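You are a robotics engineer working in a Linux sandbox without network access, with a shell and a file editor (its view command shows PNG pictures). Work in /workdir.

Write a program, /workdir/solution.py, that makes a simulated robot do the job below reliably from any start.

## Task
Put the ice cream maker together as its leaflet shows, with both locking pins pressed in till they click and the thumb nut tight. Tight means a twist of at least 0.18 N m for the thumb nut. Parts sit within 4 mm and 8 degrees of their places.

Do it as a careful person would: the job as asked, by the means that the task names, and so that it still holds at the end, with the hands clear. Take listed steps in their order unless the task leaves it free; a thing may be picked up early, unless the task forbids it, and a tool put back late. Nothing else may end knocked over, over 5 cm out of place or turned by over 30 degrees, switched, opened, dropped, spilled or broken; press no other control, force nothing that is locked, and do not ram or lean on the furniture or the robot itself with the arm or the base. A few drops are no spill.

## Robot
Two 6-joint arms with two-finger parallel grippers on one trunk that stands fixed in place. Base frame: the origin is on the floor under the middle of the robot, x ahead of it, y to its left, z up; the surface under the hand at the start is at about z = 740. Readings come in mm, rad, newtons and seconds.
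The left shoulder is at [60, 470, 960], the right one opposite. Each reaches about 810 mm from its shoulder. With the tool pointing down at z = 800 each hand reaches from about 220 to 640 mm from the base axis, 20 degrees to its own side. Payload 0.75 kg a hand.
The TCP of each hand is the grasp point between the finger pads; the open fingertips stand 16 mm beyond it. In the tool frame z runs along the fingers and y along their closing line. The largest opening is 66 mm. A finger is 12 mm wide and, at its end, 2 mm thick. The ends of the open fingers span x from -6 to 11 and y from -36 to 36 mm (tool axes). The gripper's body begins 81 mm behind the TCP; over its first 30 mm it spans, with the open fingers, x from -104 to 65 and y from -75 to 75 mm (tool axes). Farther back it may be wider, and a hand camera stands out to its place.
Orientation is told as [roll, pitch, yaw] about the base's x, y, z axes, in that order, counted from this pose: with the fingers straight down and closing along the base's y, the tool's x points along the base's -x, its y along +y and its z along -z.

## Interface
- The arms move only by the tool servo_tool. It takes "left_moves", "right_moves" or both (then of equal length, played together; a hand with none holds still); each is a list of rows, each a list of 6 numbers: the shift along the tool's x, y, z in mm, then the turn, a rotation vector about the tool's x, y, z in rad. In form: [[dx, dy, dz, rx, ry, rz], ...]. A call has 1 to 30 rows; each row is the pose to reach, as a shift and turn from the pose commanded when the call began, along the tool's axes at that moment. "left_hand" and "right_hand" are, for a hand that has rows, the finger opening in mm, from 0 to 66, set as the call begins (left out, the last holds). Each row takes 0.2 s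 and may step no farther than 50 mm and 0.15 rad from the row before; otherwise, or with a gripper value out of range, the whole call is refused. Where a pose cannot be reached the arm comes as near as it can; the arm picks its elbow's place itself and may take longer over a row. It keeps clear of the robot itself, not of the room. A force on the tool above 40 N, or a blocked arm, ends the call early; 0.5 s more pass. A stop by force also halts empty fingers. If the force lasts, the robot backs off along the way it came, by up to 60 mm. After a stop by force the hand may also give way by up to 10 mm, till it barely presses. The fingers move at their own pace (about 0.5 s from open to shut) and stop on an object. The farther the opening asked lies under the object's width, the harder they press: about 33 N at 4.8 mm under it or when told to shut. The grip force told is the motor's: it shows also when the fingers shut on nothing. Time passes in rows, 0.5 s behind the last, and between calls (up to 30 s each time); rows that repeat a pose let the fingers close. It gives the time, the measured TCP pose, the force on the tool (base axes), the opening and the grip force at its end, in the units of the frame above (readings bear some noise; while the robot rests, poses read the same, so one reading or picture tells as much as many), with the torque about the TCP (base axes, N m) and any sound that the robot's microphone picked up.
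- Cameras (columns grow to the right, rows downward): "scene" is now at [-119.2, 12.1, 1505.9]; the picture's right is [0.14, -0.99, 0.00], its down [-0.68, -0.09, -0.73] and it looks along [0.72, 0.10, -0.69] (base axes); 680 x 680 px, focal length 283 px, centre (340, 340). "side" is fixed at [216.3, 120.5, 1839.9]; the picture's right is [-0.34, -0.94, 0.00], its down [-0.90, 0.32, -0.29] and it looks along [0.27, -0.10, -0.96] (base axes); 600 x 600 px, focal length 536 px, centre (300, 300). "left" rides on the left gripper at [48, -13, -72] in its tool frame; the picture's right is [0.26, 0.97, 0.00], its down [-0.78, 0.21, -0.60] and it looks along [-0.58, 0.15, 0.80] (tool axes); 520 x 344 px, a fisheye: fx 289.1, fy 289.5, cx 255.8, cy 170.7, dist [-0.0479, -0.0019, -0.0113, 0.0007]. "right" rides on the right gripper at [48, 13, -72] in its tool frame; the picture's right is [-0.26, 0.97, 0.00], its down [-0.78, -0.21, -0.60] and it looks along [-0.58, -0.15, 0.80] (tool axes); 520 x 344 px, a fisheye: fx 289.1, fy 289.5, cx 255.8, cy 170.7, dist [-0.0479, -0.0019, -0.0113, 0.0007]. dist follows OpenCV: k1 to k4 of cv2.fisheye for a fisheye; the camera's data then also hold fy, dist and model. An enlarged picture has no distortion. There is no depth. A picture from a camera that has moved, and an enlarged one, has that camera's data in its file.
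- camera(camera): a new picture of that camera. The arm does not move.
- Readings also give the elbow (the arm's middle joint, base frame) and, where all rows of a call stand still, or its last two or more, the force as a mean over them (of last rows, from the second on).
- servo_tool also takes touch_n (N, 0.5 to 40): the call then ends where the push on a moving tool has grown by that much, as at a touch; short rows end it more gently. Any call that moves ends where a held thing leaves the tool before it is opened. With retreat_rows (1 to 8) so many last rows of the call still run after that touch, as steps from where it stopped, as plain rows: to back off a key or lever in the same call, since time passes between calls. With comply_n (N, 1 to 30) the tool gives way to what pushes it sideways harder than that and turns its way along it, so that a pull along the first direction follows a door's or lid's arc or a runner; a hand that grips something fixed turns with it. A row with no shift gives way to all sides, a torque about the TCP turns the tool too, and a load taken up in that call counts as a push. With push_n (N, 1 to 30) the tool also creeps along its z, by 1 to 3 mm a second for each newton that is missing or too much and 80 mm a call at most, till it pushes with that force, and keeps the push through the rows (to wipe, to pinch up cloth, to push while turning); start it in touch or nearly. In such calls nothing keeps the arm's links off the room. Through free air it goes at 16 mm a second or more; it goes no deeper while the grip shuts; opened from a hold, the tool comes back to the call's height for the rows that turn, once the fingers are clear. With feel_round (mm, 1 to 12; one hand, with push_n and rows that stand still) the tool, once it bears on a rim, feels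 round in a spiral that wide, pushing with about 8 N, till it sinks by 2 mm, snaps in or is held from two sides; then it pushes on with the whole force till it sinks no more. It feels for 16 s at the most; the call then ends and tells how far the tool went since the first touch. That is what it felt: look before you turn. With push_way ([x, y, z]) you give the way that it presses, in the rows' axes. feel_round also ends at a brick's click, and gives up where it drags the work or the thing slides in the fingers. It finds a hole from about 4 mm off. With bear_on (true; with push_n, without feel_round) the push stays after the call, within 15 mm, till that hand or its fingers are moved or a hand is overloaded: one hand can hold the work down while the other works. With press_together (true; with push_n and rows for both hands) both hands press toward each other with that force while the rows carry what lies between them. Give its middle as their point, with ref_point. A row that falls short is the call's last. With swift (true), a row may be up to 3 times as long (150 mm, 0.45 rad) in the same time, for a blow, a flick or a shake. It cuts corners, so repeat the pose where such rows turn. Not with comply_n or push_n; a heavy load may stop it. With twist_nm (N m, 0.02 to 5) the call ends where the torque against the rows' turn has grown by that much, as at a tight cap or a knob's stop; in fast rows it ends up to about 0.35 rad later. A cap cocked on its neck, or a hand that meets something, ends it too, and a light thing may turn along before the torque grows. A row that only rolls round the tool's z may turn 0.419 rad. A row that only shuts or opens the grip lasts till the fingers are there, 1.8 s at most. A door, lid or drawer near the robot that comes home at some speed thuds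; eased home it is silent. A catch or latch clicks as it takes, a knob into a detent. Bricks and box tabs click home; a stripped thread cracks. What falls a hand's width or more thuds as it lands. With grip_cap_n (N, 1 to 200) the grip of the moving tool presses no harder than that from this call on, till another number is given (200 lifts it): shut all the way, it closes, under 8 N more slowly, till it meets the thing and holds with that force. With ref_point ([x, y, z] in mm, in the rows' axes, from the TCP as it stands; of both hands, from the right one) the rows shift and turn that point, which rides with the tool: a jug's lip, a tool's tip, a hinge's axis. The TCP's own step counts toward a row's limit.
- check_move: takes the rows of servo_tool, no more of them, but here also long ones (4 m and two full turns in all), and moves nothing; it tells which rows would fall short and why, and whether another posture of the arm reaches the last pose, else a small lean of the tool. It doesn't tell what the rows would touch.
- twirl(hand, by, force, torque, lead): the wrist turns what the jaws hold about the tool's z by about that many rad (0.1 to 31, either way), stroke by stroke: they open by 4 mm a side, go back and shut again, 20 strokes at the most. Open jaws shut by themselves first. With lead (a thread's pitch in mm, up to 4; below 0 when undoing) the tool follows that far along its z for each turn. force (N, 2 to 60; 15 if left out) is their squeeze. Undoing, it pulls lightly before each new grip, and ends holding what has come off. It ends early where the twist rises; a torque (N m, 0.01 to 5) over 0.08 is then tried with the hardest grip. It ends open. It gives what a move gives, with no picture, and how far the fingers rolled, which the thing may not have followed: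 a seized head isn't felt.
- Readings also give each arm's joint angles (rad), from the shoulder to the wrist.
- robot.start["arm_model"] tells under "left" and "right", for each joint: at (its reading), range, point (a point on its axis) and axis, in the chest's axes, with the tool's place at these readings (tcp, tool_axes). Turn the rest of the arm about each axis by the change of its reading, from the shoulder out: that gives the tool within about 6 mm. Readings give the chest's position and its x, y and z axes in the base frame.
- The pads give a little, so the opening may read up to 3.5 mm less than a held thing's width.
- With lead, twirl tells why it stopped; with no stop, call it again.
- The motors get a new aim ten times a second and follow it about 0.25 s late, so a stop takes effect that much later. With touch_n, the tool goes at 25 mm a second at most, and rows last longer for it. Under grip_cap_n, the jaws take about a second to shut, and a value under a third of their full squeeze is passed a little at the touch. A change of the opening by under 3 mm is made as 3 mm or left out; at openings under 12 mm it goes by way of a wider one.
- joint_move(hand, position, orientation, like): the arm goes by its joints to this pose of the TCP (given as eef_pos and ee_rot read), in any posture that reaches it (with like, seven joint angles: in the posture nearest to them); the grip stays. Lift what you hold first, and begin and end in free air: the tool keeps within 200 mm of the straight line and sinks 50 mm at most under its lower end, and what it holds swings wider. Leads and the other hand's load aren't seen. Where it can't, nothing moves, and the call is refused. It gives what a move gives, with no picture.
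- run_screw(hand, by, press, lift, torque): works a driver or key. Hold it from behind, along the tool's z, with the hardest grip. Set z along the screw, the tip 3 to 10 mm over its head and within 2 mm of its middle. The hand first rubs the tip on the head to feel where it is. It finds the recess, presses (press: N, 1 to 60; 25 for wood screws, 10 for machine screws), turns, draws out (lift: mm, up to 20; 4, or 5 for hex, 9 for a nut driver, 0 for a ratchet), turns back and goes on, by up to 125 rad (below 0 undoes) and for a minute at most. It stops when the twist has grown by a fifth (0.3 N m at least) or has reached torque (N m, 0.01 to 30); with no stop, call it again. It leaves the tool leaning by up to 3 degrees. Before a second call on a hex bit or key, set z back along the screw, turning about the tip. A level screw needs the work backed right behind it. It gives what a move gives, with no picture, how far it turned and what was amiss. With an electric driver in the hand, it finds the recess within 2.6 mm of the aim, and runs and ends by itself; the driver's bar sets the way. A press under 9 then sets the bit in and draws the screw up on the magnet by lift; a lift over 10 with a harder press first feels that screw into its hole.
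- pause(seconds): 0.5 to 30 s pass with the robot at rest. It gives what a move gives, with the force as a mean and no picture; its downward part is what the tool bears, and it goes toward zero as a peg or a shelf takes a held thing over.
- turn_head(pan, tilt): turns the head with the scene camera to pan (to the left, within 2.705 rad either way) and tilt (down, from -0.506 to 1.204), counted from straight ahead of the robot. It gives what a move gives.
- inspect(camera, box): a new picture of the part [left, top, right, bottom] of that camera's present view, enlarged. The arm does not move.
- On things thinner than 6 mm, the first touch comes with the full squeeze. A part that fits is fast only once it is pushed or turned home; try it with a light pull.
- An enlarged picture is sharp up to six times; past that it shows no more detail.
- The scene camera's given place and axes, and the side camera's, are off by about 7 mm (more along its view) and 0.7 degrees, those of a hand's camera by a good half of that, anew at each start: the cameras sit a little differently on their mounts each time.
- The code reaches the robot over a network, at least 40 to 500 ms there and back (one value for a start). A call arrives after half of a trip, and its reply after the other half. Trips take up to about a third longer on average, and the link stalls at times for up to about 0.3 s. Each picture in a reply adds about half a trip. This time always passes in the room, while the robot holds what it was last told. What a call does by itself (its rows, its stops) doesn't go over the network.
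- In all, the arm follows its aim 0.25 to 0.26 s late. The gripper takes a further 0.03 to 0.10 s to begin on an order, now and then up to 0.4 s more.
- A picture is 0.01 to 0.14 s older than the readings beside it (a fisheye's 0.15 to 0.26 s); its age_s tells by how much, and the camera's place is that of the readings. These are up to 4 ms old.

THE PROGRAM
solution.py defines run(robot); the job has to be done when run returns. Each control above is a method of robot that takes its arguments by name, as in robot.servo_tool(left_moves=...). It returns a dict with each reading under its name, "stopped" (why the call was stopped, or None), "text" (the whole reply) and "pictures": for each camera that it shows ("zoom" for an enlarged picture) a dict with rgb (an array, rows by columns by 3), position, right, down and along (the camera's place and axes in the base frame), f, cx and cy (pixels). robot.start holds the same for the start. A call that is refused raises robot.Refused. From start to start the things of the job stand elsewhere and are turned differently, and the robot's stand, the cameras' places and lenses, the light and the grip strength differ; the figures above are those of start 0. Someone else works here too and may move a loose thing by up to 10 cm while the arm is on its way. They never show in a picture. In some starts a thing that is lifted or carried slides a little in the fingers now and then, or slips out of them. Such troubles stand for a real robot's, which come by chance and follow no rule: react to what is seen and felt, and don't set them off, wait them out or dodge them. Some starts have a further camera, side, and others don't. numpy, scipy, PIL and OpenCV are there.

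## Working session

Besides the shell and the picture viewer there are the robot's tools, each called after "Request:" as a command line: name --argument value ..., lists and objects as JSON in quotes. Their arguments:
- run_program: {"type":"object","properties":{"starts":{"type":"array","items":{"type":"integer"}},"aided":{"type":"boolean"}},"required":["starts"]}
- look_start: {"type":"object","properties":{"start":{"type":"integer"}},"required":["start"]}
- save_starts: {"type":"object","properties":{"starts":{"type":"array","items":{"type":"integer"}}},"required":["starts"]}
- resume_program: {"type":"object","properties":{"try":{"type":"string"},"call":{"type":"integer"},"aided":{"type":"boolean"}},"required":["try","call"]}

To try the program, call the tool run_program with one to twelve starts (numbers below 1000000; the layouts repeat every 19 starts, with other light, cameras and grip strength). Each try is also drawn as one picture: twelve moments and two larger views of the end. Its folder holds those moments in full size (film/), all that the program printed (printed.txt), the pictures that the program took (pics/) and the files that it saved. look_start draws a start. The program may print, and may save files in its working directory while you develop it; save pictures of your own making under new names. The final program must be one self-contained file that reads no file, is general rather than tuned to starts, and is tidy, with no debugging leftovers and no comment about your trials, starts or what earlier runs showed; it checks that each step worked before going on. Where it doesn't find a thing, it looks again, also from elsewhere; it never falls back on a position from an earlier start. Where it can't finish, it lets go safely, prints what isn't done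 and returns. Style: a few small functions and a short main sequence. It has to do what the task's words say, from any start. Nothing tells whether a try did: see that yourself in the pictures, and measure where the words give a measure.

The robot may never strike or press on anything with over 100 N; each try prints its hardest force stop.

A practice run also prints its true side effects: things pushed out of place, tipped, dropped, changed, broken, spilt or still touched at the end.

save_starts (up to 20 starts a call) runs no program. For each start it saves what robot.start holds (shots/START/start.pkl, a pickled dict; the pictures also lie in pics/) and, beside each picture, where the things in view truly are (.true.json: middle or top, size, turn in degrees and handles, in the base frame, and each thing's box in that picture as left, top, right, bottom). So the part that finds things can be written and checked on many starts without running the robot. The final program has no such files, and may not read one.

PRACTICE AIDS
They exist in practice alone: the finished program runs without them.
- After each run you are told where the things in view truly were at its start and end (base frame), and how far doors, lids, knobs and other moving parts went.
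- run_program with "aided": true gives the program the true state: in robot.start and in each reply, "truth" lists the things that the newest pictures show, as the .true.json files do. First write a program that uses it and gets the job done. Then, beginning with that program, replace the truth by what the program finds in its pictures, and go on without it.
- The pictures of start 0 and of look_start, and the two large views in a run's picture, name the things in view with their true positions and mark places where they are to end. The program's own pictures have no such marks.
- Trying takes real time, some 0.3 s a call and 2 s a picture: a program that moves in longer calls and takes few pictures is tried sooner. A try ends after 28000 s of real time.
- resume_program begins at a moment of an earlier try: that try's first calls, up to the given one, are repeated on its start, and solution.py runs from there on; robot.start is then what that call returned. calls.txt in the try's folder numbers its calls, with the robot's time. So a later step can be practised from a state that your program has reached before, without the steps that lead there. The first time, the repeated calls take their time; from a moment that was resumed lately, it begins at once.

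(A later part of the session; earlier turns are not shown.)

Request:
resume_program --try "023_start41" --call 521 --aided true

```text
start 41: the program ran to its end; ended at 1186 s after 54 calls; force stops 0; side effects: ic crank is still touched; ic nut is still touched; picture: runs/025_start41/film.png
truly, at the start (base frame, mm): ice cream tub middle [500.0, 34.0, 818.0], turned 11.0 degrees; ice pack middle [431.0, 318.0, 808.0], turned -105.0 degrees; ice pack middle [496.0, 390.0, 808.0], turned 99.0 degrees; ice pack middle [555.0, 275.0, 808.0], turned 0.0 degrees; ice pack middle [555.0, 215.0, 808.0], turned 0.0 degrees; cream can middle [482.0, -202.0, 803.0], turned 2.0 degrees; dasher middle [646.0, -259.0, 825.0], turned -128.0 degrees; cream can lid middle [385.0, -169.0, 757.0], turned -93.0 degrees; cross bar middle [333.0, 396.0, 760.0], turned -72.0 degrees; hand crank middle [402.0, -316.0, 775.0], turned 70.0 degrees; locking pin middle [475.0, 322.0, 757.0], turned -123.0 degrees; locking pin middle [609.0, 367.0, 753.0], turned -14.0 degrees; thumb nut middle [438.0, 262.0, 754.0], turned 91.0 degrees; ice pack tray middle [470.0, 305.0, 755.0], turned -90.0 degrees; cream can tray middle [441.0, -237.0, 753.0], turned -93.0 degrees
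truly, at the end (base frame, mm): ice cream tub middle [313.0, -6.0, 818.0], turned 7.0 degrees; ice pack middle [347.0, 38.0, 817.0], turned -39.0 degrees; ice pack middle [270.0, 28.0, 816.0], turned 52.0 degrees; ice pack middle [357.0, -42.0, 817.0], turned 52.0 degrees; ice pack middle [277.0, -50.0, 817.0], turned -38.0 degrees; cream can middle [313.0, -6.0, 812.0], turned 27.0 degrees; dasher middle [313.0, -5.0, 845.0], turned -94.0 degrees; cream can lid middle [312.0, -6.0, 873.0], turned -80.0 degrees; cross bar middle [312.0, -5.0, 896.0], turned -173.0 degrees; hand crank middle [282.0, -6.0, 935.0], turned -176.0 degrees; locking pin middle [488.0, 313.0, 757.0], turned -123.0 degrees; locking pin middle [412.0, 6.0, 894.0], turned 24.0 degrees; thumb nut middle [311.0, -3.0, 927.0], turned -109.0 degrees; cream can tray middle [441.0, -237.0, 753.0], turned -93.0 degrees; ice pack tray middle [469.0, 305.0, 755.0], turned -90.0 degrees
-69 lag 0.4 -0.03 26.20 (927.0, 23.0) (935.0, (-172.0, 1)) 
-64 lag 1.0 -0.14 26.20 (927.0, 18.0) (935.0, (-172.0, 1)) 
-58 lag 1.1 -0.26 26.20 (927.0, 12.0) (935.0, (-172.0, 1)) 
-53 lag 1.5 -0.29 26.20 (927.0, 7.0) (935.0, (-173.0, 1)) 
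-47 lag 1.4 -0.32 26.40 (927.0, 2.0) (935.0, (-175.0, 1)) 
-41 lag 1.3 -0.30 26.40 (927.0, 2.0) (935.0, (-175.0, 1)) 
-35 lag 0.8 -0.17 26.00 (927.0, 2.0) (935.0, (-174.0, 1)) 
-29 lag 0.5 -0.14 25.30 (927.0, 2.0) (935.0, (-174.0, 1)) 
-24 lag 1.4 -0.29 25.20 (927.0, 0.0) (935.0, (-175.0, 1)) 
-19 lag 1.7 -0.39 25.20 (927.0, -3.0) (935.0, (-176.0, 1)) 
-13 lag 2.0 -0.42 25.30 (927.0, -6.0) (935.0, (-177.0, 1)) 
-7 lag 1.7 -0.41 25.50 (926.0, -9.0) (935.0, (-178.0, 0)) 
-2 lag 1.6 -0.39 25.80 (926.0, -11.0) (935.0, (-178.0, 0)) 
5 lag 0.7 -0.18 25.70 (926.0, -11.0) (935.0, (-178.0, 0)) 
16 lag 1.4 -0.30 24.70 (927.0, -12.0) (935.0, (-178.0, 1)) 
28 lag 0.8 -0.13 24.10 (927.0, -15.0) (935.0, (-179.0, 1)) 
39 lag 0.8 -0.19 24.10 (927.0, -26.0) (935.0, (-179.0, 1)) 
51 lag 1.0 -0.15 24.10 (927.0, -37.0) (935.0, (-179.0, 1)) 
62 lag 1.3 -0.20 24.10 (927.0, -48.0) (935.0, (-179.0, 1)) 
74 lag 0.6 -0.10 23.50 (927.0, -57.0) (935.0, (-177.0, 1)) 
85 lag 0.6 -0.12 20.60 (927.0, -55.0) (935.0, (-175.0, 2)) 
96 lag 1.4 -0.30 20.70 (927.0, -65.0) (935.0, (-175.0, 2)) 
107 lag 2.0 -0.41 20.60 (927.0, -75.0) (935.0, (-175.0, 2)) 
118 lag 2.1 -0.49 20.60 (927.0, -87.0) (935.0, (-176.0, 2)) 
130 lag 1.9 -0.45 20.90 (927.0, -98.0) (935.0, (-176.0, 2)) 
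141 lag 2.2 -0.47 20.90 (927.0, -109.0) (935.0, (-176.0, 2)) 
calls 54 pics 26 clock 1185.40 real 258
```

```bash
cd /workdir; wc -l src/*.py tools/*.py; cat src/a_geometry.py src/b_shapes.py
```

```text
   80 src/a_geometry.py
  189 src/b_shapes.py
  164 src/c_pictures.py
   83 src/d_belief.py
  186 src/e_arm.py
  257 src/f_bench.py
  177 src/g_steps.py
  185 src/h_job.py
   84 tools/ba.py
   64 tools/base.py
    5 tools/build.py
   17 tools/dbg.py
   94 tools/dev.py
   20 tools/dims.py
  108 tools/eng.py
   17 tools/kin.py
   53 tools/models.py
   15 tools/mont.py
   38 tools/replay.py
 1836 total
"""Puts the ice cream maker together.

Parts are found by fitting their shapes to the edges in enlarged pictures. One Kalman filter holds
the poses of all parts and the errors of the arms and cameras. Lengths are in mm, angles in rad,
poses are 4 x 4 matrices, and a small change of pose is a shift followed by a rotation vector.
"""
import itertools

import cv2
import numpy as np
from numpy.linalg import inv, norm
from scipy.spatial.transform import Rotation

X, Y, Z = range(3)
DEG = np.pi / 180
EYE = np.eye(4)
TABLE = 740
rng = np.random.default_rng(1)


class Trouble(Exception):
    """A step did not work."""


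# ---------------------------------------------------------------- geometry

def exp(change):
    change = np.asarray(change, float)
    pose = np.tile(EYE, change.shape[:-1] + (1, 1))
    turns = Rotation.from_rotvec(change[..., 3:].reshape(-1, 3))
    pose[..., :3, :3] = turns.as_matrix().reshape(change.shape[:-1] + (3, 3))
    pose[..., :3, 3] = change[..., :3]
    return pose


def log(pose):
    return np.r_[pose[:3, 3], Rotation.from_matrix(pose[:3, :3]).as_rotvec()]


def shift(x=0, y=0, z=0):
    pose = EYE.copy()
    pose[:3, 3] = x, y, z
    return pose


def turn(axis, angle):
    pose = np.tile(EYE, np.shape(angle) + (1, 1))
    i, j = (axis + 1) % 3, (axis + 2) % 3
    pose[..., i, i] = pose[..., j, j] = np.cos(angle)
    pose[..., j, i], pose[..., i, j] = np.sin(angle), -np.sin(angle)
    return pose


def along(pose, vectors):
    return vectors @ np.swapaxes(pose[..., :3, :3], -1, -2)


def at(pose, points):
    points = np.asarray(points, float)
    return along(pose, points) + (pose[..., None, :3, 3] if points.ndim > 1 else pose[..., :3, 3])


def unit(vectors):
    return vectors / (norm(vectors, axis=-1, keepdims=True) + 1e-12)


def adjoint(pose):
    """Takes a small change from a pose's own axes to those it is given in."""
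    R = pose[:3, :3]
    return np.block([[R, np.cross(pose[:3, 3], R.T).T], [0 * R, R]])


def spread(mm, degrees):
    return np.r_[np.broadcast_to(mm, 3), np.broadcast_to(degrees, 3) * DEG]


def circle(count):
    return np.arange(count) * 2 * np.pi / count


# ---------------------------------------------------------------- shapes

EDGE_STEP = 0.7
CUBE = np.array(list(itertools.product((0, 1), repeat=3)))


def edge(points, tangents, face_a, face_b, radius=0):
    """Rows of point, tangent, the normals of the two faces that meet there, and rounding radius."""
    columns = np.broadcast_arrays(points, tangents, face_a, face_b)
    return np.c_[np.hstack(columns), np.full(len(points), radius)]


def straight_edge(start, end, *faces):
    count = int(norm(end - start) / EDGE_STEP) + 1
    return edge(np.linspace(start, end, count + 2)[1:-1], unit(end - start), *faces)


def ring(radius, z, count, centre=(0, 0)):
    angles = circle(count)
    return np.c_[radius * np.cos(angles), radius * np.sin(angles), np.full(count, z)] + [*centre, 0]


class Solid:
    """The space behind some planes, and within an upright cylinder if given, less a hole."""

    def __init__(self, planes, skin, edges, disc=None, rounding=0):
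        self.planes, self.skin, self.edges = np.array(planes, float), skin, edges
        self.disc, self.rounding, self.hole = disc, rounding, None

    def distance(self, points):
        gap = (points @ self.planes[:, :3].T - self.planes[:, 3]).max(-1)
        if self.disc:
            gap = np.maximum(gap, norm(points[..., :2] - self.disc[:2], axis=-1) - self.disc[2])
        return np.maximum(gap, -self.hole.distance(points)) if self.hole else gap

    def span(self, eye, rays, grow):
        rate = rays @ self.planes[:, :3].T + 1e-12
        cut = (self.planes[:, 3] + grow - self.planes[:, :3] @ eye) / rate
        enter, leave = np.where(rate < 0, cut, 0).max(1), np.where(rate > 0, cut, 1).min(1)
        if self.disc:
            off, length = eye[:2] - self.disc[:2], (rays[:, :2] ** 2).sum(1) + 1e-12
            middle = -rays[:, :2] @ off / length
            half = np.sqrt(np.maximum(middle ** 2 - (off @ off - (self.disc[2] + grow) ** 2) / length, 0))
            enter, leave = np.maximum(enter, middle - half), np.minimum(leave, middle + half)
        return np.maximum(enter, 0), np.minimum(leave, 1)

    def hides(self, eye, points):
        enter, leave = self.span(eye, points - eye, -0.2 - 0.42 * self.rounding)
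        if not self.hole:
            return enter < leave
        hole_enter, hole_leave = self.hole.span(eye, points - eye, 0.2)
        return (enter < leave) & ((hole_enter > enter) | (hole_leave < leave))


def hexahedron(corners, lines="btv", rounding=0, grain=10):
    """A solid from 8 corners in CUBE's order; lines picks its bottom, top and vertical edges."""
    corners, planes, edges = np.array(corners, float), {}, []
    for axis, side in itertools.product(range(3), (0, 1)):
        face = corners[CUBE[:, axis] == side]
        normal = unit(np.cross(face[3] - face[0], face[2] - face[1]))
        normal *= np.sign(normal @ (face.mean(0) - corners.mean(0)))
        planes[axis, side] = np.r_[normal, (face @ normal).max() + rounding]
    for (i, a), (j, b) in itertools.combinations(planes, 2):
        if i != j and ("bt"[b] if j == Z else "v") in lines:
            ends = corners[(CUBE[:, i] == a) & (CUBE[:, j] == b)]
            edges.append(straight_edge(*ends, planes[i, a][:3], planes[j, b][:3], rounding))
    steps = [np.linspace(0, 1, 2 + int(norm(corners[k] - corners[0]) / grain)) for k in (4, 2, 1)]
    lattice = np.array([p for p in itertools.product(*steps) if min(p) == 0 or max(p) == 1])
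    skin = np.where(CUBE, lattice[:, None], 1 - lattice[:, None]).prod(2) @ corners
    skin += rounding * np.sign(skin - corners.mean(0)) * ((lattice == 0) | (lattice == 1))
    return Solid(list(planes.values()), skin, edges, rounding=rounding)


def block(low, high, pose=EYE, lines="btv", rounding=0, grain=10):
    corners = np.where(CUBE, np.subtract(high, rounding), np.add(low, rounding))
    return hexahedron(at(pose, corners), lines, rounding, grain)


def tube(radius, bottom, top, centre=(0, 0), lines="btv"):
    edges, up = [], np.eye(3)[Z]
    out = ring(1, 0, int(2 * np.pi * radius / EDGE_STEP))
    for key, z, face in (("b", bottom, -up), ("t", top, up)):
        if key in lines:
            edges.append(edge(radius * out + [*centre, z], np.cross(up, out), out, face))
    for side in ring(1, 0, 4) if "v" in lines else ():
        edges.append(straight_edge(np.r_[centre, bottom], np.r_[centre, top], side, np.cross(up, side), radius))
    levels = np.linspace(bottom, top, 2 + int((top - bottom) / 15))
    skin = np.vstack([ring(radius, z, 8 + int(radius / 2), centre) for z in levels])
    return Solid([[0, 0, -1, -bottom], [0, 0, 1, top]], skin, edges, (*centre, radius))


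def hollow(solid, hole):
    """Cuts an upright hole through a solid."""
    solid.hole, solid.edges = hole, solid.edges + hole.edges
    hole.planes[abs(hole.planes[:, Z]) > 0.9, 3] += 1000
    return solid


def pipe(radius, bore, bottom, top, centre=(0, 0), lines="btv"):
    return hollow(tube(radius, bottom, top, centre, lines), tube(bore, bottom, top, centre, "t"))


def well(x, y, wall, bottom, top, pose=EYE, lines="t"):
    return hollow(block([-x - wall, -y - wall, bottom], [x + wall, y + wall, top], pose, lines),
                  block([-x, -y, bottom], [x, y, top], pose, "t"))


class Shape:
    """Some solids, and spots within them that show a colour."""

    def __init__(self, solids, colour=None, spots=()):
        self.solids, self.colour, self.spots = solids, colour, np.array(spots, float)
        self.skin = np.vstack([solid.skin for solid in solids])
        self.edges = np.vstack([np.zeros((0, 13))] + [rows for solid in solids for rows in solid.edges])
        self.rank = np.arange(len(self.edges)) * 0.618034 % 1
        self.low, self.high = self.skin.min(0), self.skin.max(0)
        self.middle, self.radius = (self.low + self.high) / 2, norm(self.high - self.low) / 2

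    def distance(self, points):
        return np.min([solid.distance(points) for solid in self.solids], 0)

    def hides(self, eye, points):
        hidden = np.zeros(len(points), bool)
        near = norm(np.cross(unit(points - eye), self.middle - eye), axis=1) < self.radius
        if near.any():
            hidden[near] = np.any([solid.hides(eye, points[near]) for solid in self.solids], 0)
        return hidden


FLOOR, SEAT, HOLE_X = 14, 148.3, 100
ENDS = turn(Z, circle(2))
POCKETS = turn(Z, circle(4) + np.pi / 4) @ shift(56) @ turn(Z, np.pi / 2)

TUB = Shape(
    [pipe(88.6, 81.8, 0, 125.5, lines="t"), pipe(40.4, 38.8, FLOOR, 43.5, lines="t"),
     hollow(tube(89.2, 96, 106.5, lines="bt"), tube(85, 0, 1, lines=""))]
    + [well(24.2, 11.3, 3.1, FLOOR, 85.2, pocket) for pocket in POCKETS]
    + [hollow(block([86.9, -23.1, 102], [112.5, 23.1, SEAT], end), tube(4.3, 0, SEAT, at(end, [HOLE_X, 0, 0])[:2], "t"))
       for end in ENDS]
    + [block([86.9, y, SEAT], [112.5, y + 4.6, 156], end, "tv") for end in ENDS for y in (-23.1, 18.5)],
    "red", [[x, y, 140] for x in (-100, 100) for y in (-13, 13)])
PACK = Shape([block([-23, -10, 0], [23, 10, 125], rounding=4.8)],
             "blue", [[x, 0, z] for x in (-17, 17) for z in (10, 45, 80, 115)])
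CAN = Shape([pipe(36, 33.65, 0, 114)], "grey", ring(22, 114, 6))
DASHER = Shape(
    [tube(5.8, 0, 149.4, lines="tv"), block([-3.9, -3.9, 149.4], [3.9, 3.9, 159.4], lines="tv"),
     tube(2.6, 159.4, 171, lines="tv"), block([-1.9, -24, 41], [1.9, 24, 55])]
    + [block([x, -1.9, 14], [x + 9, 1.9, 84.5], lines="v") for x in (-32, 23)]
    + [block([-32, -1.9, z], [32, 1.9, z + height], turn(Z, yaw))
       for z, height in ((0, 14), (84.5, 12)) for yaw in (0, np.pi / 2)],
    "grey", [*ring(25, 91, 4), [-27, 0, 60], [27, 0, 60]])
LID = Shape([pipe(38.2, 6.8, 5.5, 8.6, lines="bt"), pipe(15, 6.8, 8.6, 22), pipe(33, 6.8, 0, 5.5, lines="")],
            "grey", ring(28, 8, 6))
BAR = Shape(
    [hollow(block([a, -17.4, 0], [b, 17.4, 11.7], lines=""), tube(radius, 0, 11.7, (x, 0), "t"))
     for a, b, x, radius in ((-111.8, -30, -HOLE_X, 4.8), (-30, 30, 0, 6.3), (30, 111.8, HOLE_X, 4.8))]
    + [hollow(block([-111.8, -17.4, 0], [111.8, 17.4, 11.7]), block([-110, -16, 0], [110, 16, 1], lines="")),
       pipe(16.9, 6.3, 11.7, 18)],
    "red", [[x, y, 8] for x in (-85, -45, 45, 85) for y in (-10, 10)])
PIN = Shape([tube(3, 0, 1, lines="b"), tube(4, 1, 26.1, lines="bv"), tube(10.4, 26.1, 39, lines="bv"),
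             tube(7.7, 39, 42, lines="t")], "black", ring(5, 34, 4))
CRANK = Shape(
    [hollow(block([-10.4, -9.7, 0], [68.3, 9.7, 11.6]), block([-4.3, -4.3, 0], [4.3, 4.3, 11.6], lines="t")),
     tube(11.4, 16, 52, (57.4, 0), "v"), tube(8, 52, 58, (57.4, 0), "t")],
    "red", [[x, 0, 8] for x in (10, 22, 34)])
NUT = Shape([pipe(13.4, 3, 5.6, 17), pipe(8, 3, 0, 5.6, lines="")], "brass", ring(8, 15, 5))
TRAY = [well(126, 126, 4, 0, 11), block([-126, -126, 0], [126, 126, 6], lines="", grain=130)]
PACK_TRAY = Shape(
    TRAY + [well(24.2, 11.2, 3, 6, 30.8, shift(84.5, y), "tv") for y in (-90, -30, 30, 90)]
    + [pipe(9.8, 4.5, 6, 29.7, (-5.5, y), "tv") for y in (0, 70)]
    + [block([-115.5, y - 3.8, 6], [-55.5, y + 3.8, 15.6], lines="t") for y in (-70, 70)])
CAN_TRAY = Shape(TRAY + [pipe(38.5, 33.2, 6, 25, (65.3, -59.7), "tv")])


def taper(levels, side, lines, grain):
    """A stretch of finger between two cross-sections, each z, x from, x to, y from, y to."""
    corners = [[levels[k][1 + i], side * levels[k][3 + j], levels[k][0]] for i, j, k in CUBE]
    return hexahedron(corners, lines, grain=grain)


TIP, KNUCKLE, ROOT = (16, -0.7, 9.1, 0, 2), (-30, -17.9, 18.4, 4.85, 22), (-56, -28, 31, 7.6, 29)
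FINGERS = [Shape([taper((KNUCKLE, TIP), side, "tv", 6), taper((ROOT, KNUCKLE), side, "", 14),
                  taper(((-75, -21, 21, 0, 29), ROOT), side, "", 20)]) for side in (-1, 1)]
PALM = Shape([block([-35, -75, -100], [20, 75, -75], lines="", grain=14),
              block([-104, -25, -135], [-35, 25, -88], lines="", grain=16),
              block([20, -35, -100], [65, 35, -78], lines="", grain=16), tube(42, -235, -100, lines="")])
FOREARM = Shape([block([-35, -35, -300], [35, 35, 0], lines="", grain=36)])
```

```bash
cd /workdir; cat src/c_pictures.py src/d_belief.py
```

```text
# ---------------------------------------------------------------- pictures

DIRECTIONS = 12


def ramp(value, start, end):
    return np.clip((value - start) / (end - start), 0, 1)


def colour_maps(rgb):
    r, g, b = np.moveaxis(cv2.GaussianBlur(rgb.astype(np.float32) + 5, (0, 0), 1), 2, 0)
    return {"blue": ramp(b / r, 1.2, 1.6),
            "red": ramp(g / r, 0.66, 0.54) * ramp(b / g, 0.6, 0.8),
            "grey": ramp(b / r, 0.68, 0.82) * ramp(b / r, 1.6, 1.35),
            "black": ramp(r, 110, 80) * ramp(b / r, 0.6, 0.8) * ramp(g / r, 1.45, 1.25),
            "brass": ramp((g - b) / (abs(r - b) + 3), 0.5, 0.68) * ramp(b / r, 0.62, 0.45) * ramp(g / r, 1.15, 1.05)}


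def edge_distances(image):
    """For each direction, how far each pixel is from an edge that faces that way."""
    dx, dy = (cv2.Sobel(image, cv2.CV_32F, *order) / 8 for order in ((1, 0), (0, 1)))
    facing = np.arctan2(2 * (dx * dy).sum(2), (dx * dx - dy * dy).sum(2)) / 2
    strength = 1000 * np.sqrt((dx * dx + dy * dy).sum(2))
    edges = cv2.Canny(*[(strength * f(facing)).astype(np.int16) for f in (np.cos, np.sin)], 130, 260, L2gradient=True)
    others = [(edges == 0) | (np.cos(2 * facing - angle) < np.cos(32 * DEG)) for angle in circle(DIRECTIONS)]
    return np.array([cv2.distanceTransform(other.astype(np.uint8), cv2.DIST_L2, 3) for other in others])


def given_pose(picture):
    pose = shift(*picture["position"])
    axes = np.transpose([picture["right"], picture["down"], picture["along"]])
    pose[:3, :3] = Rotation.from_matrix(axes).as_matrix()
    return pose


def outline(edges, poses):
    """Edge points and tangents as a camera sees them at these poses, and which face the camera."""
    point, tangent, face_a, face_b, radius = np.split(edges, [3, 6, 9, 12], 1)
    eye = inv(poses)[..., :3, 3]
    front_a, front_b = (eye @ face.T > (point * face).sum(1) for face in (face_a, face_b))
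    rounded = radius[:, 0] > 0
    out = np.cross(tangent[rounded], eye[..., None, :] - point[rounded])
    near = np.minimum(radius[rounded] / norm(out, axis=-1, keepdims=True), 1)
    out, toward = unit(out), unit(np.cross(out, tangent[rounded]))
    out *= np.sign((out * (face_a + face_b)[rounded]).sum(-1, keepdims=True))
    points = at(poses, point)
    points[..., rounded, :] += along(poses, (out * np.sqrt(1 - near ** 2) + toward * near) * radius[rounded])
    return points, along(poses, tangent), np.where(rounded, front_a != front_b, front_a | front_b)


def climb(score, poses, steps, rounds=6):
    """The best pose that a random search finds, from these poses on; steps draws changes."""
    for k in range(rounds):
        best = poses[np.argsort(-score(poses, 0.7 ** k))[:max(4, len(poses) // 30)]]
        changes = exp(steps(20 * len(best)) * 0.75 ** k)
        poses = np.concatenate([best, np.repeat(best, 20, 0) @ changes])
    scores = score(poses, 0.7 ** rounds)
    return poses[scores.argmax()], scores.max()


class View:
    """An enlarged picture. Points and poses in its methods are in the camera's own axes."""

    def __init__(self, picture, camera):
        self.camera, self.rgb = camera, picture["rgb"]
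        self.focus, self.centre = picture["f"], np.array([picture["cx"], picture["cy"]]) - 0.5
        self.size = np.array(self.rgb.shape[1::-1])
        self.image = cv2.GaussianBlur(np.sqrt(self.rgb.astype(np.float32) + 4), (0, 0), 1)
        self.distances, self.blockers = edge_distances(self.image), []

    @property
    def pose(self):
        return self.camera.pose

    def pixels(self, points):
        """Where points show, and whether that is within the picture."""
        pixels = points[..., :2] / np.maximum(points[..., 2:], 1) * self.focus + self.centre
        clipped = np.clip(pixels, 3, self.size - 4)
        return clipped, (clipped == pixels).all(-1) & (points[..., Z] > 15)

    def directions(self, points, tangents):
        depth = np.maximum(points[..., 2:], 1)
        return (tangents[..., :2] - points[..., :2] / depth * tangents[..., 2:]) * self.focus / depth

    def hidden(self, points, blockers):
        hidden = np.zeros(len(points), bool)
        for shape, pose in blockers:
            hidden |= shape.hides(inv(pose)[:3, 3], at(inv(pose), points))
        return hidden

    def visible_edges(self, shape, pose, blockers, most):
        """Edge rows that show, about 5 pixels apart or else thinned to the given number."""
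        points, tangents, shown = outline(shape.edges, pose)
        crowding = shape.rank / (norm(self.directions(points, tangents), axis=1) * EDGE_STEP / 5 + 1e-9)
        rows = np.flatnonzero(shown & (crowding < 1) & self.pixels(points)[1])
        rows = rows[np.argsort(crowding[rows])][:4 * most]
        points = points[rows]
        hidden = self.hidden(points, [(shape, pose)]) | self.hidden(points - 3 * unit(points), blockers)
        return shape.edges[rows[~hidden][:most]]

    def agreement(self, edges, poses, blur):
        """How well each edge point lies on an edge of the picture, whether it shows, and where."""
        points, tangents, shown = outline(edges, poses)
        pixels, inside = self.pixels(points)
        way = self.directions(points, tangents)
        facing = np.rint(np.arctan2(way[..., 0], -way[..., 1]) * DIRECTIONS / np.pi).astype(int) % DIRECTIONS
        column, row = np.moveaxis(np.rint(pixels).astype(int), -1, 0)
        return 1 / (1 + (self.distances[facing, row, column] / blur) ** 2), shown & inside, points

    def nearest_edges(self, pixels, normals, reach):
        """The offset along each normal to the likeliest edge, and a weight for it."""
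        offsets = np.arange(-2 * np.ceil(reach) - 2, 2 * np.ceil(reach) + 3)
        profile = 0
        for side in (-2, 0, 2):
            grid = (pixels + side * normals[:, ::-1] * [-1, 1])[:, None] + offsets[:, None] * normals[:, None]
            profile += cv2.remap(self.image, grid.astype(np.float32), None, cv2.INTER_LINEAR, None, cv2.BORDER_REPLICATE)
        slope, offsets = norm(profile[:, 2:] - profile[:, :-2], axis=2) / 6, offsets[2:-2]
        before, here, after = slope[:, :-2], slope[:, 1:-1], slope[:, 2:]
        weights = ((here >= before) & (here > after)) * here ** 2 / (here ** 2 + 0.2 ** 2)
        best = np.arange(len(pixels)), np.argmax(weights * np.exp(-0.5 * (offsets / reach) ** 2), 1)
        bend = np.minimum((before - 2 * here + after)[best], -1e-6)
        return offsets[best[1]] + np.clip(0.5 * (before - after)[best] / bend, -0.5, 0.5), weights[best]

    def search(self, edges, pose, cover):
        """The pose, likely under this covariance, at which the edges agree best with the picture."""
        def draw(count):
            return rng.multivariate_normal(np.zeros(6), cover, count, method="eigh", check_valid="ignore")

        def score(poses, scale):
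            agree, shown, _ = self.agreement(edges, poses, max(1.5, blur * scale))
            changes = inv(pose) @ poses
            changes = np.c_[changes[:, :3, 3], Rotation.from_matrix(changes[:, :3, :3]).as_rotvec()]
            return (agree * shown).mean(1) - 0.006 * (changes @ sureness * changes).sum(1)

        sureness = inv(cover)
        scatter = self.pixels(at(pose @ exp(draw(30)), edges[:, :3]))[0].std(0).mean()
        blur, count = np.clip(scatter / 3, 1.5, 8), int(np.clip(300 * scatter, 300, 4000))
        return climb(score, pose @ exp(1.3 * draw(count)), lambda n: 0.4 * draw(n))[0]

    def fit(self, shape, expected, cover, blockers):
        """A shape's pose near the expected one: pose, information matrix and vector, and quality.

        The quality is the share of its edge points that lie on edges; None if too few would show.
        """
        edges = self.visible_edges(shape, expected, blockers, 120)
        if len(edges) < 20:
            return expected, None, None, None
        pose = self.search(edges, expected, cover)
        for reach in (3, 2, 1.5, 1.5, 1.2):
            edges = self.visible_edges(shape, pose, blockers, 400) if reach >= 2 else edges
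            if len(edges) < 15:
                return expected, None, None, 0
            points, tangents, _ = outline(edges, pose)
            normals = unit(self.directions(points, tangents))[:, ::-1] * [-1, 1]
            offsets, found = self.nearest_edges(self.pixels(points)[0], normals, reach)
            pull = np.c_[normals, -(normals * points[:, :2]).sum(1) / points[:, Z]] * self.focus / points[:, 2:]
            slopes = np.c_[pull, np.cross(points, pull)] @ adjoint(pose)
            weights = found / (1 + (offsets / reach) ** 2) ** 2 / (0.6 + len(edges) / 150)
            matrix, vector, last = slopes.T * weights @ slopes, slopes.T @ (weights * offsets), pose
            pose = pose @ exp(np.linalg.solve(matrix + inv(cover), vector + inv(cover) @ log(inv(pose) @ expected)))
        tolerance = max(1.2, 0.3 * self.focus / norm(pose[:3, 3]))
        return last, matrix, vector, np.mean((found > 0.25) & (abs(offsets) < tolerance))


# ---------------------------------------------------------------- what is known

class Belief:
    """The joint covariance of all estimates."""

    def __init__(self):
        self.cover, self.estimates = np.zeros((0, 0)), []

    def enrol(self, estimate, deviations):
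        old = len(self.cover)
        self.cover = np.pad(self.cover, (0, len(deviations)))
        self.cover[old:, old:] = np.diag(np.square(deviations))
        self.estimates.append(estimate)
        return slice(old, len(self.cover))

    def relation(self, body, camera):
        """A body's pose in another's axes, and how it changes with the estimates."""
        return inv(camera.pose) @ body.pose, adjoint(inv(body.pose)) @ (body.slopes() - camera.slopes())

    def update(self, body, camera, seen, matrix, vector):
        """Takes in a measured pose of a body, given with its information matrix and vector."""
        centred = adjoint(shift(*body.shape.middle))
        model_error = centred @ np.diag(spread(0.1, 0.1) ** 2) @ centred.T
        matrix, vector = (np.linalg.solve(np.eye(6) + matrix @ model_error, x) for x in (matrix, vector))
        done = np.zeros(len(self.cover))
        for _ in range(3):
            expected, slopes = self.relation(body, camera)
            gain = self.cover @ slopes.T @ inv(np.eye(6) + matrix @ slopes @ self.cover @ slopes.T)
            step = gain @ (vector + matrix @ (slopes @ done - log(inv(seen) @ expected))) - done
            for estimate in self.estimates:
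                estimate.correct(step[estimate.slot])
            done += step
        self.cover -= gain @ matrix @ slopes @ self.cover
        self.cover = (self.cover + self.cover.T) / 2


class Body:
    """A part, hand or camera, with an uncertain pose on its parent (None is the room)."""

    def __init__(self, belief, name, shape=None, parent=None, local=EYE, deviations=np.zeros(6)):
        self.belief, self.name, self.shape, self.parent, self.local = belief, name, shape, parent, local
        self.slot = belief.enrol(self, deviations)

    @property
    def pose(self):
        return self.parent.pose @ self.local if self.parent else self.local

    def slopes(self):
        """How the pose changes with the estimates, in the room's axes."""
        slopes = self.parent.slopes() if self.parent else np.zeros((6, len(self.belief.cover)))
        slopes[:, self.slot] += adjoint(self.pose)
        return slopes

    def correct(self, change):
        self.local = self.local @ exp(change)

    def doubt(self, deviations, about=None):
        """The covariance of an unseen move that is given along the axes of the pose `about`."""
        mapping = np.eye(6) if about is None else adjoint(inv(self.pose) @ about)
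        return mapping * np.square(deviations) @ mapping.T

    def loosen(self, deviations, about=None):
        self.belief.cover[self.slot, self.slot] += self.doubt(deviations, about)

    def fade(self, share):
        self.belief.cover[self.slot] *= share
        self.belief.cover[:, self.slot] *= share

    def put(self, pose, parent, deviations, about=None):
        """Starts afresh at this pose."""
        self.parent, self.local = parent, inv(parent.pose) @ pose if parent else pose
        self.fade(0)
        self.loosen(deviations, about)

    def attach(self, parent):
        """From now on it moves with this parent."""
        pose, slopes = self.pose, self.slopes() - (parent.slopes() if parent else 0)
        mapping = np.eye(len(self.belief.cover))
        mapping[self.slot] = adjoint(inv(pose)) @ slopes
        self.belief.cover = mapping @ self.belief.cover @ mapping.T
        self.parent, self.local = parent, inv(parent.pose) @ pose if parent else pose
```

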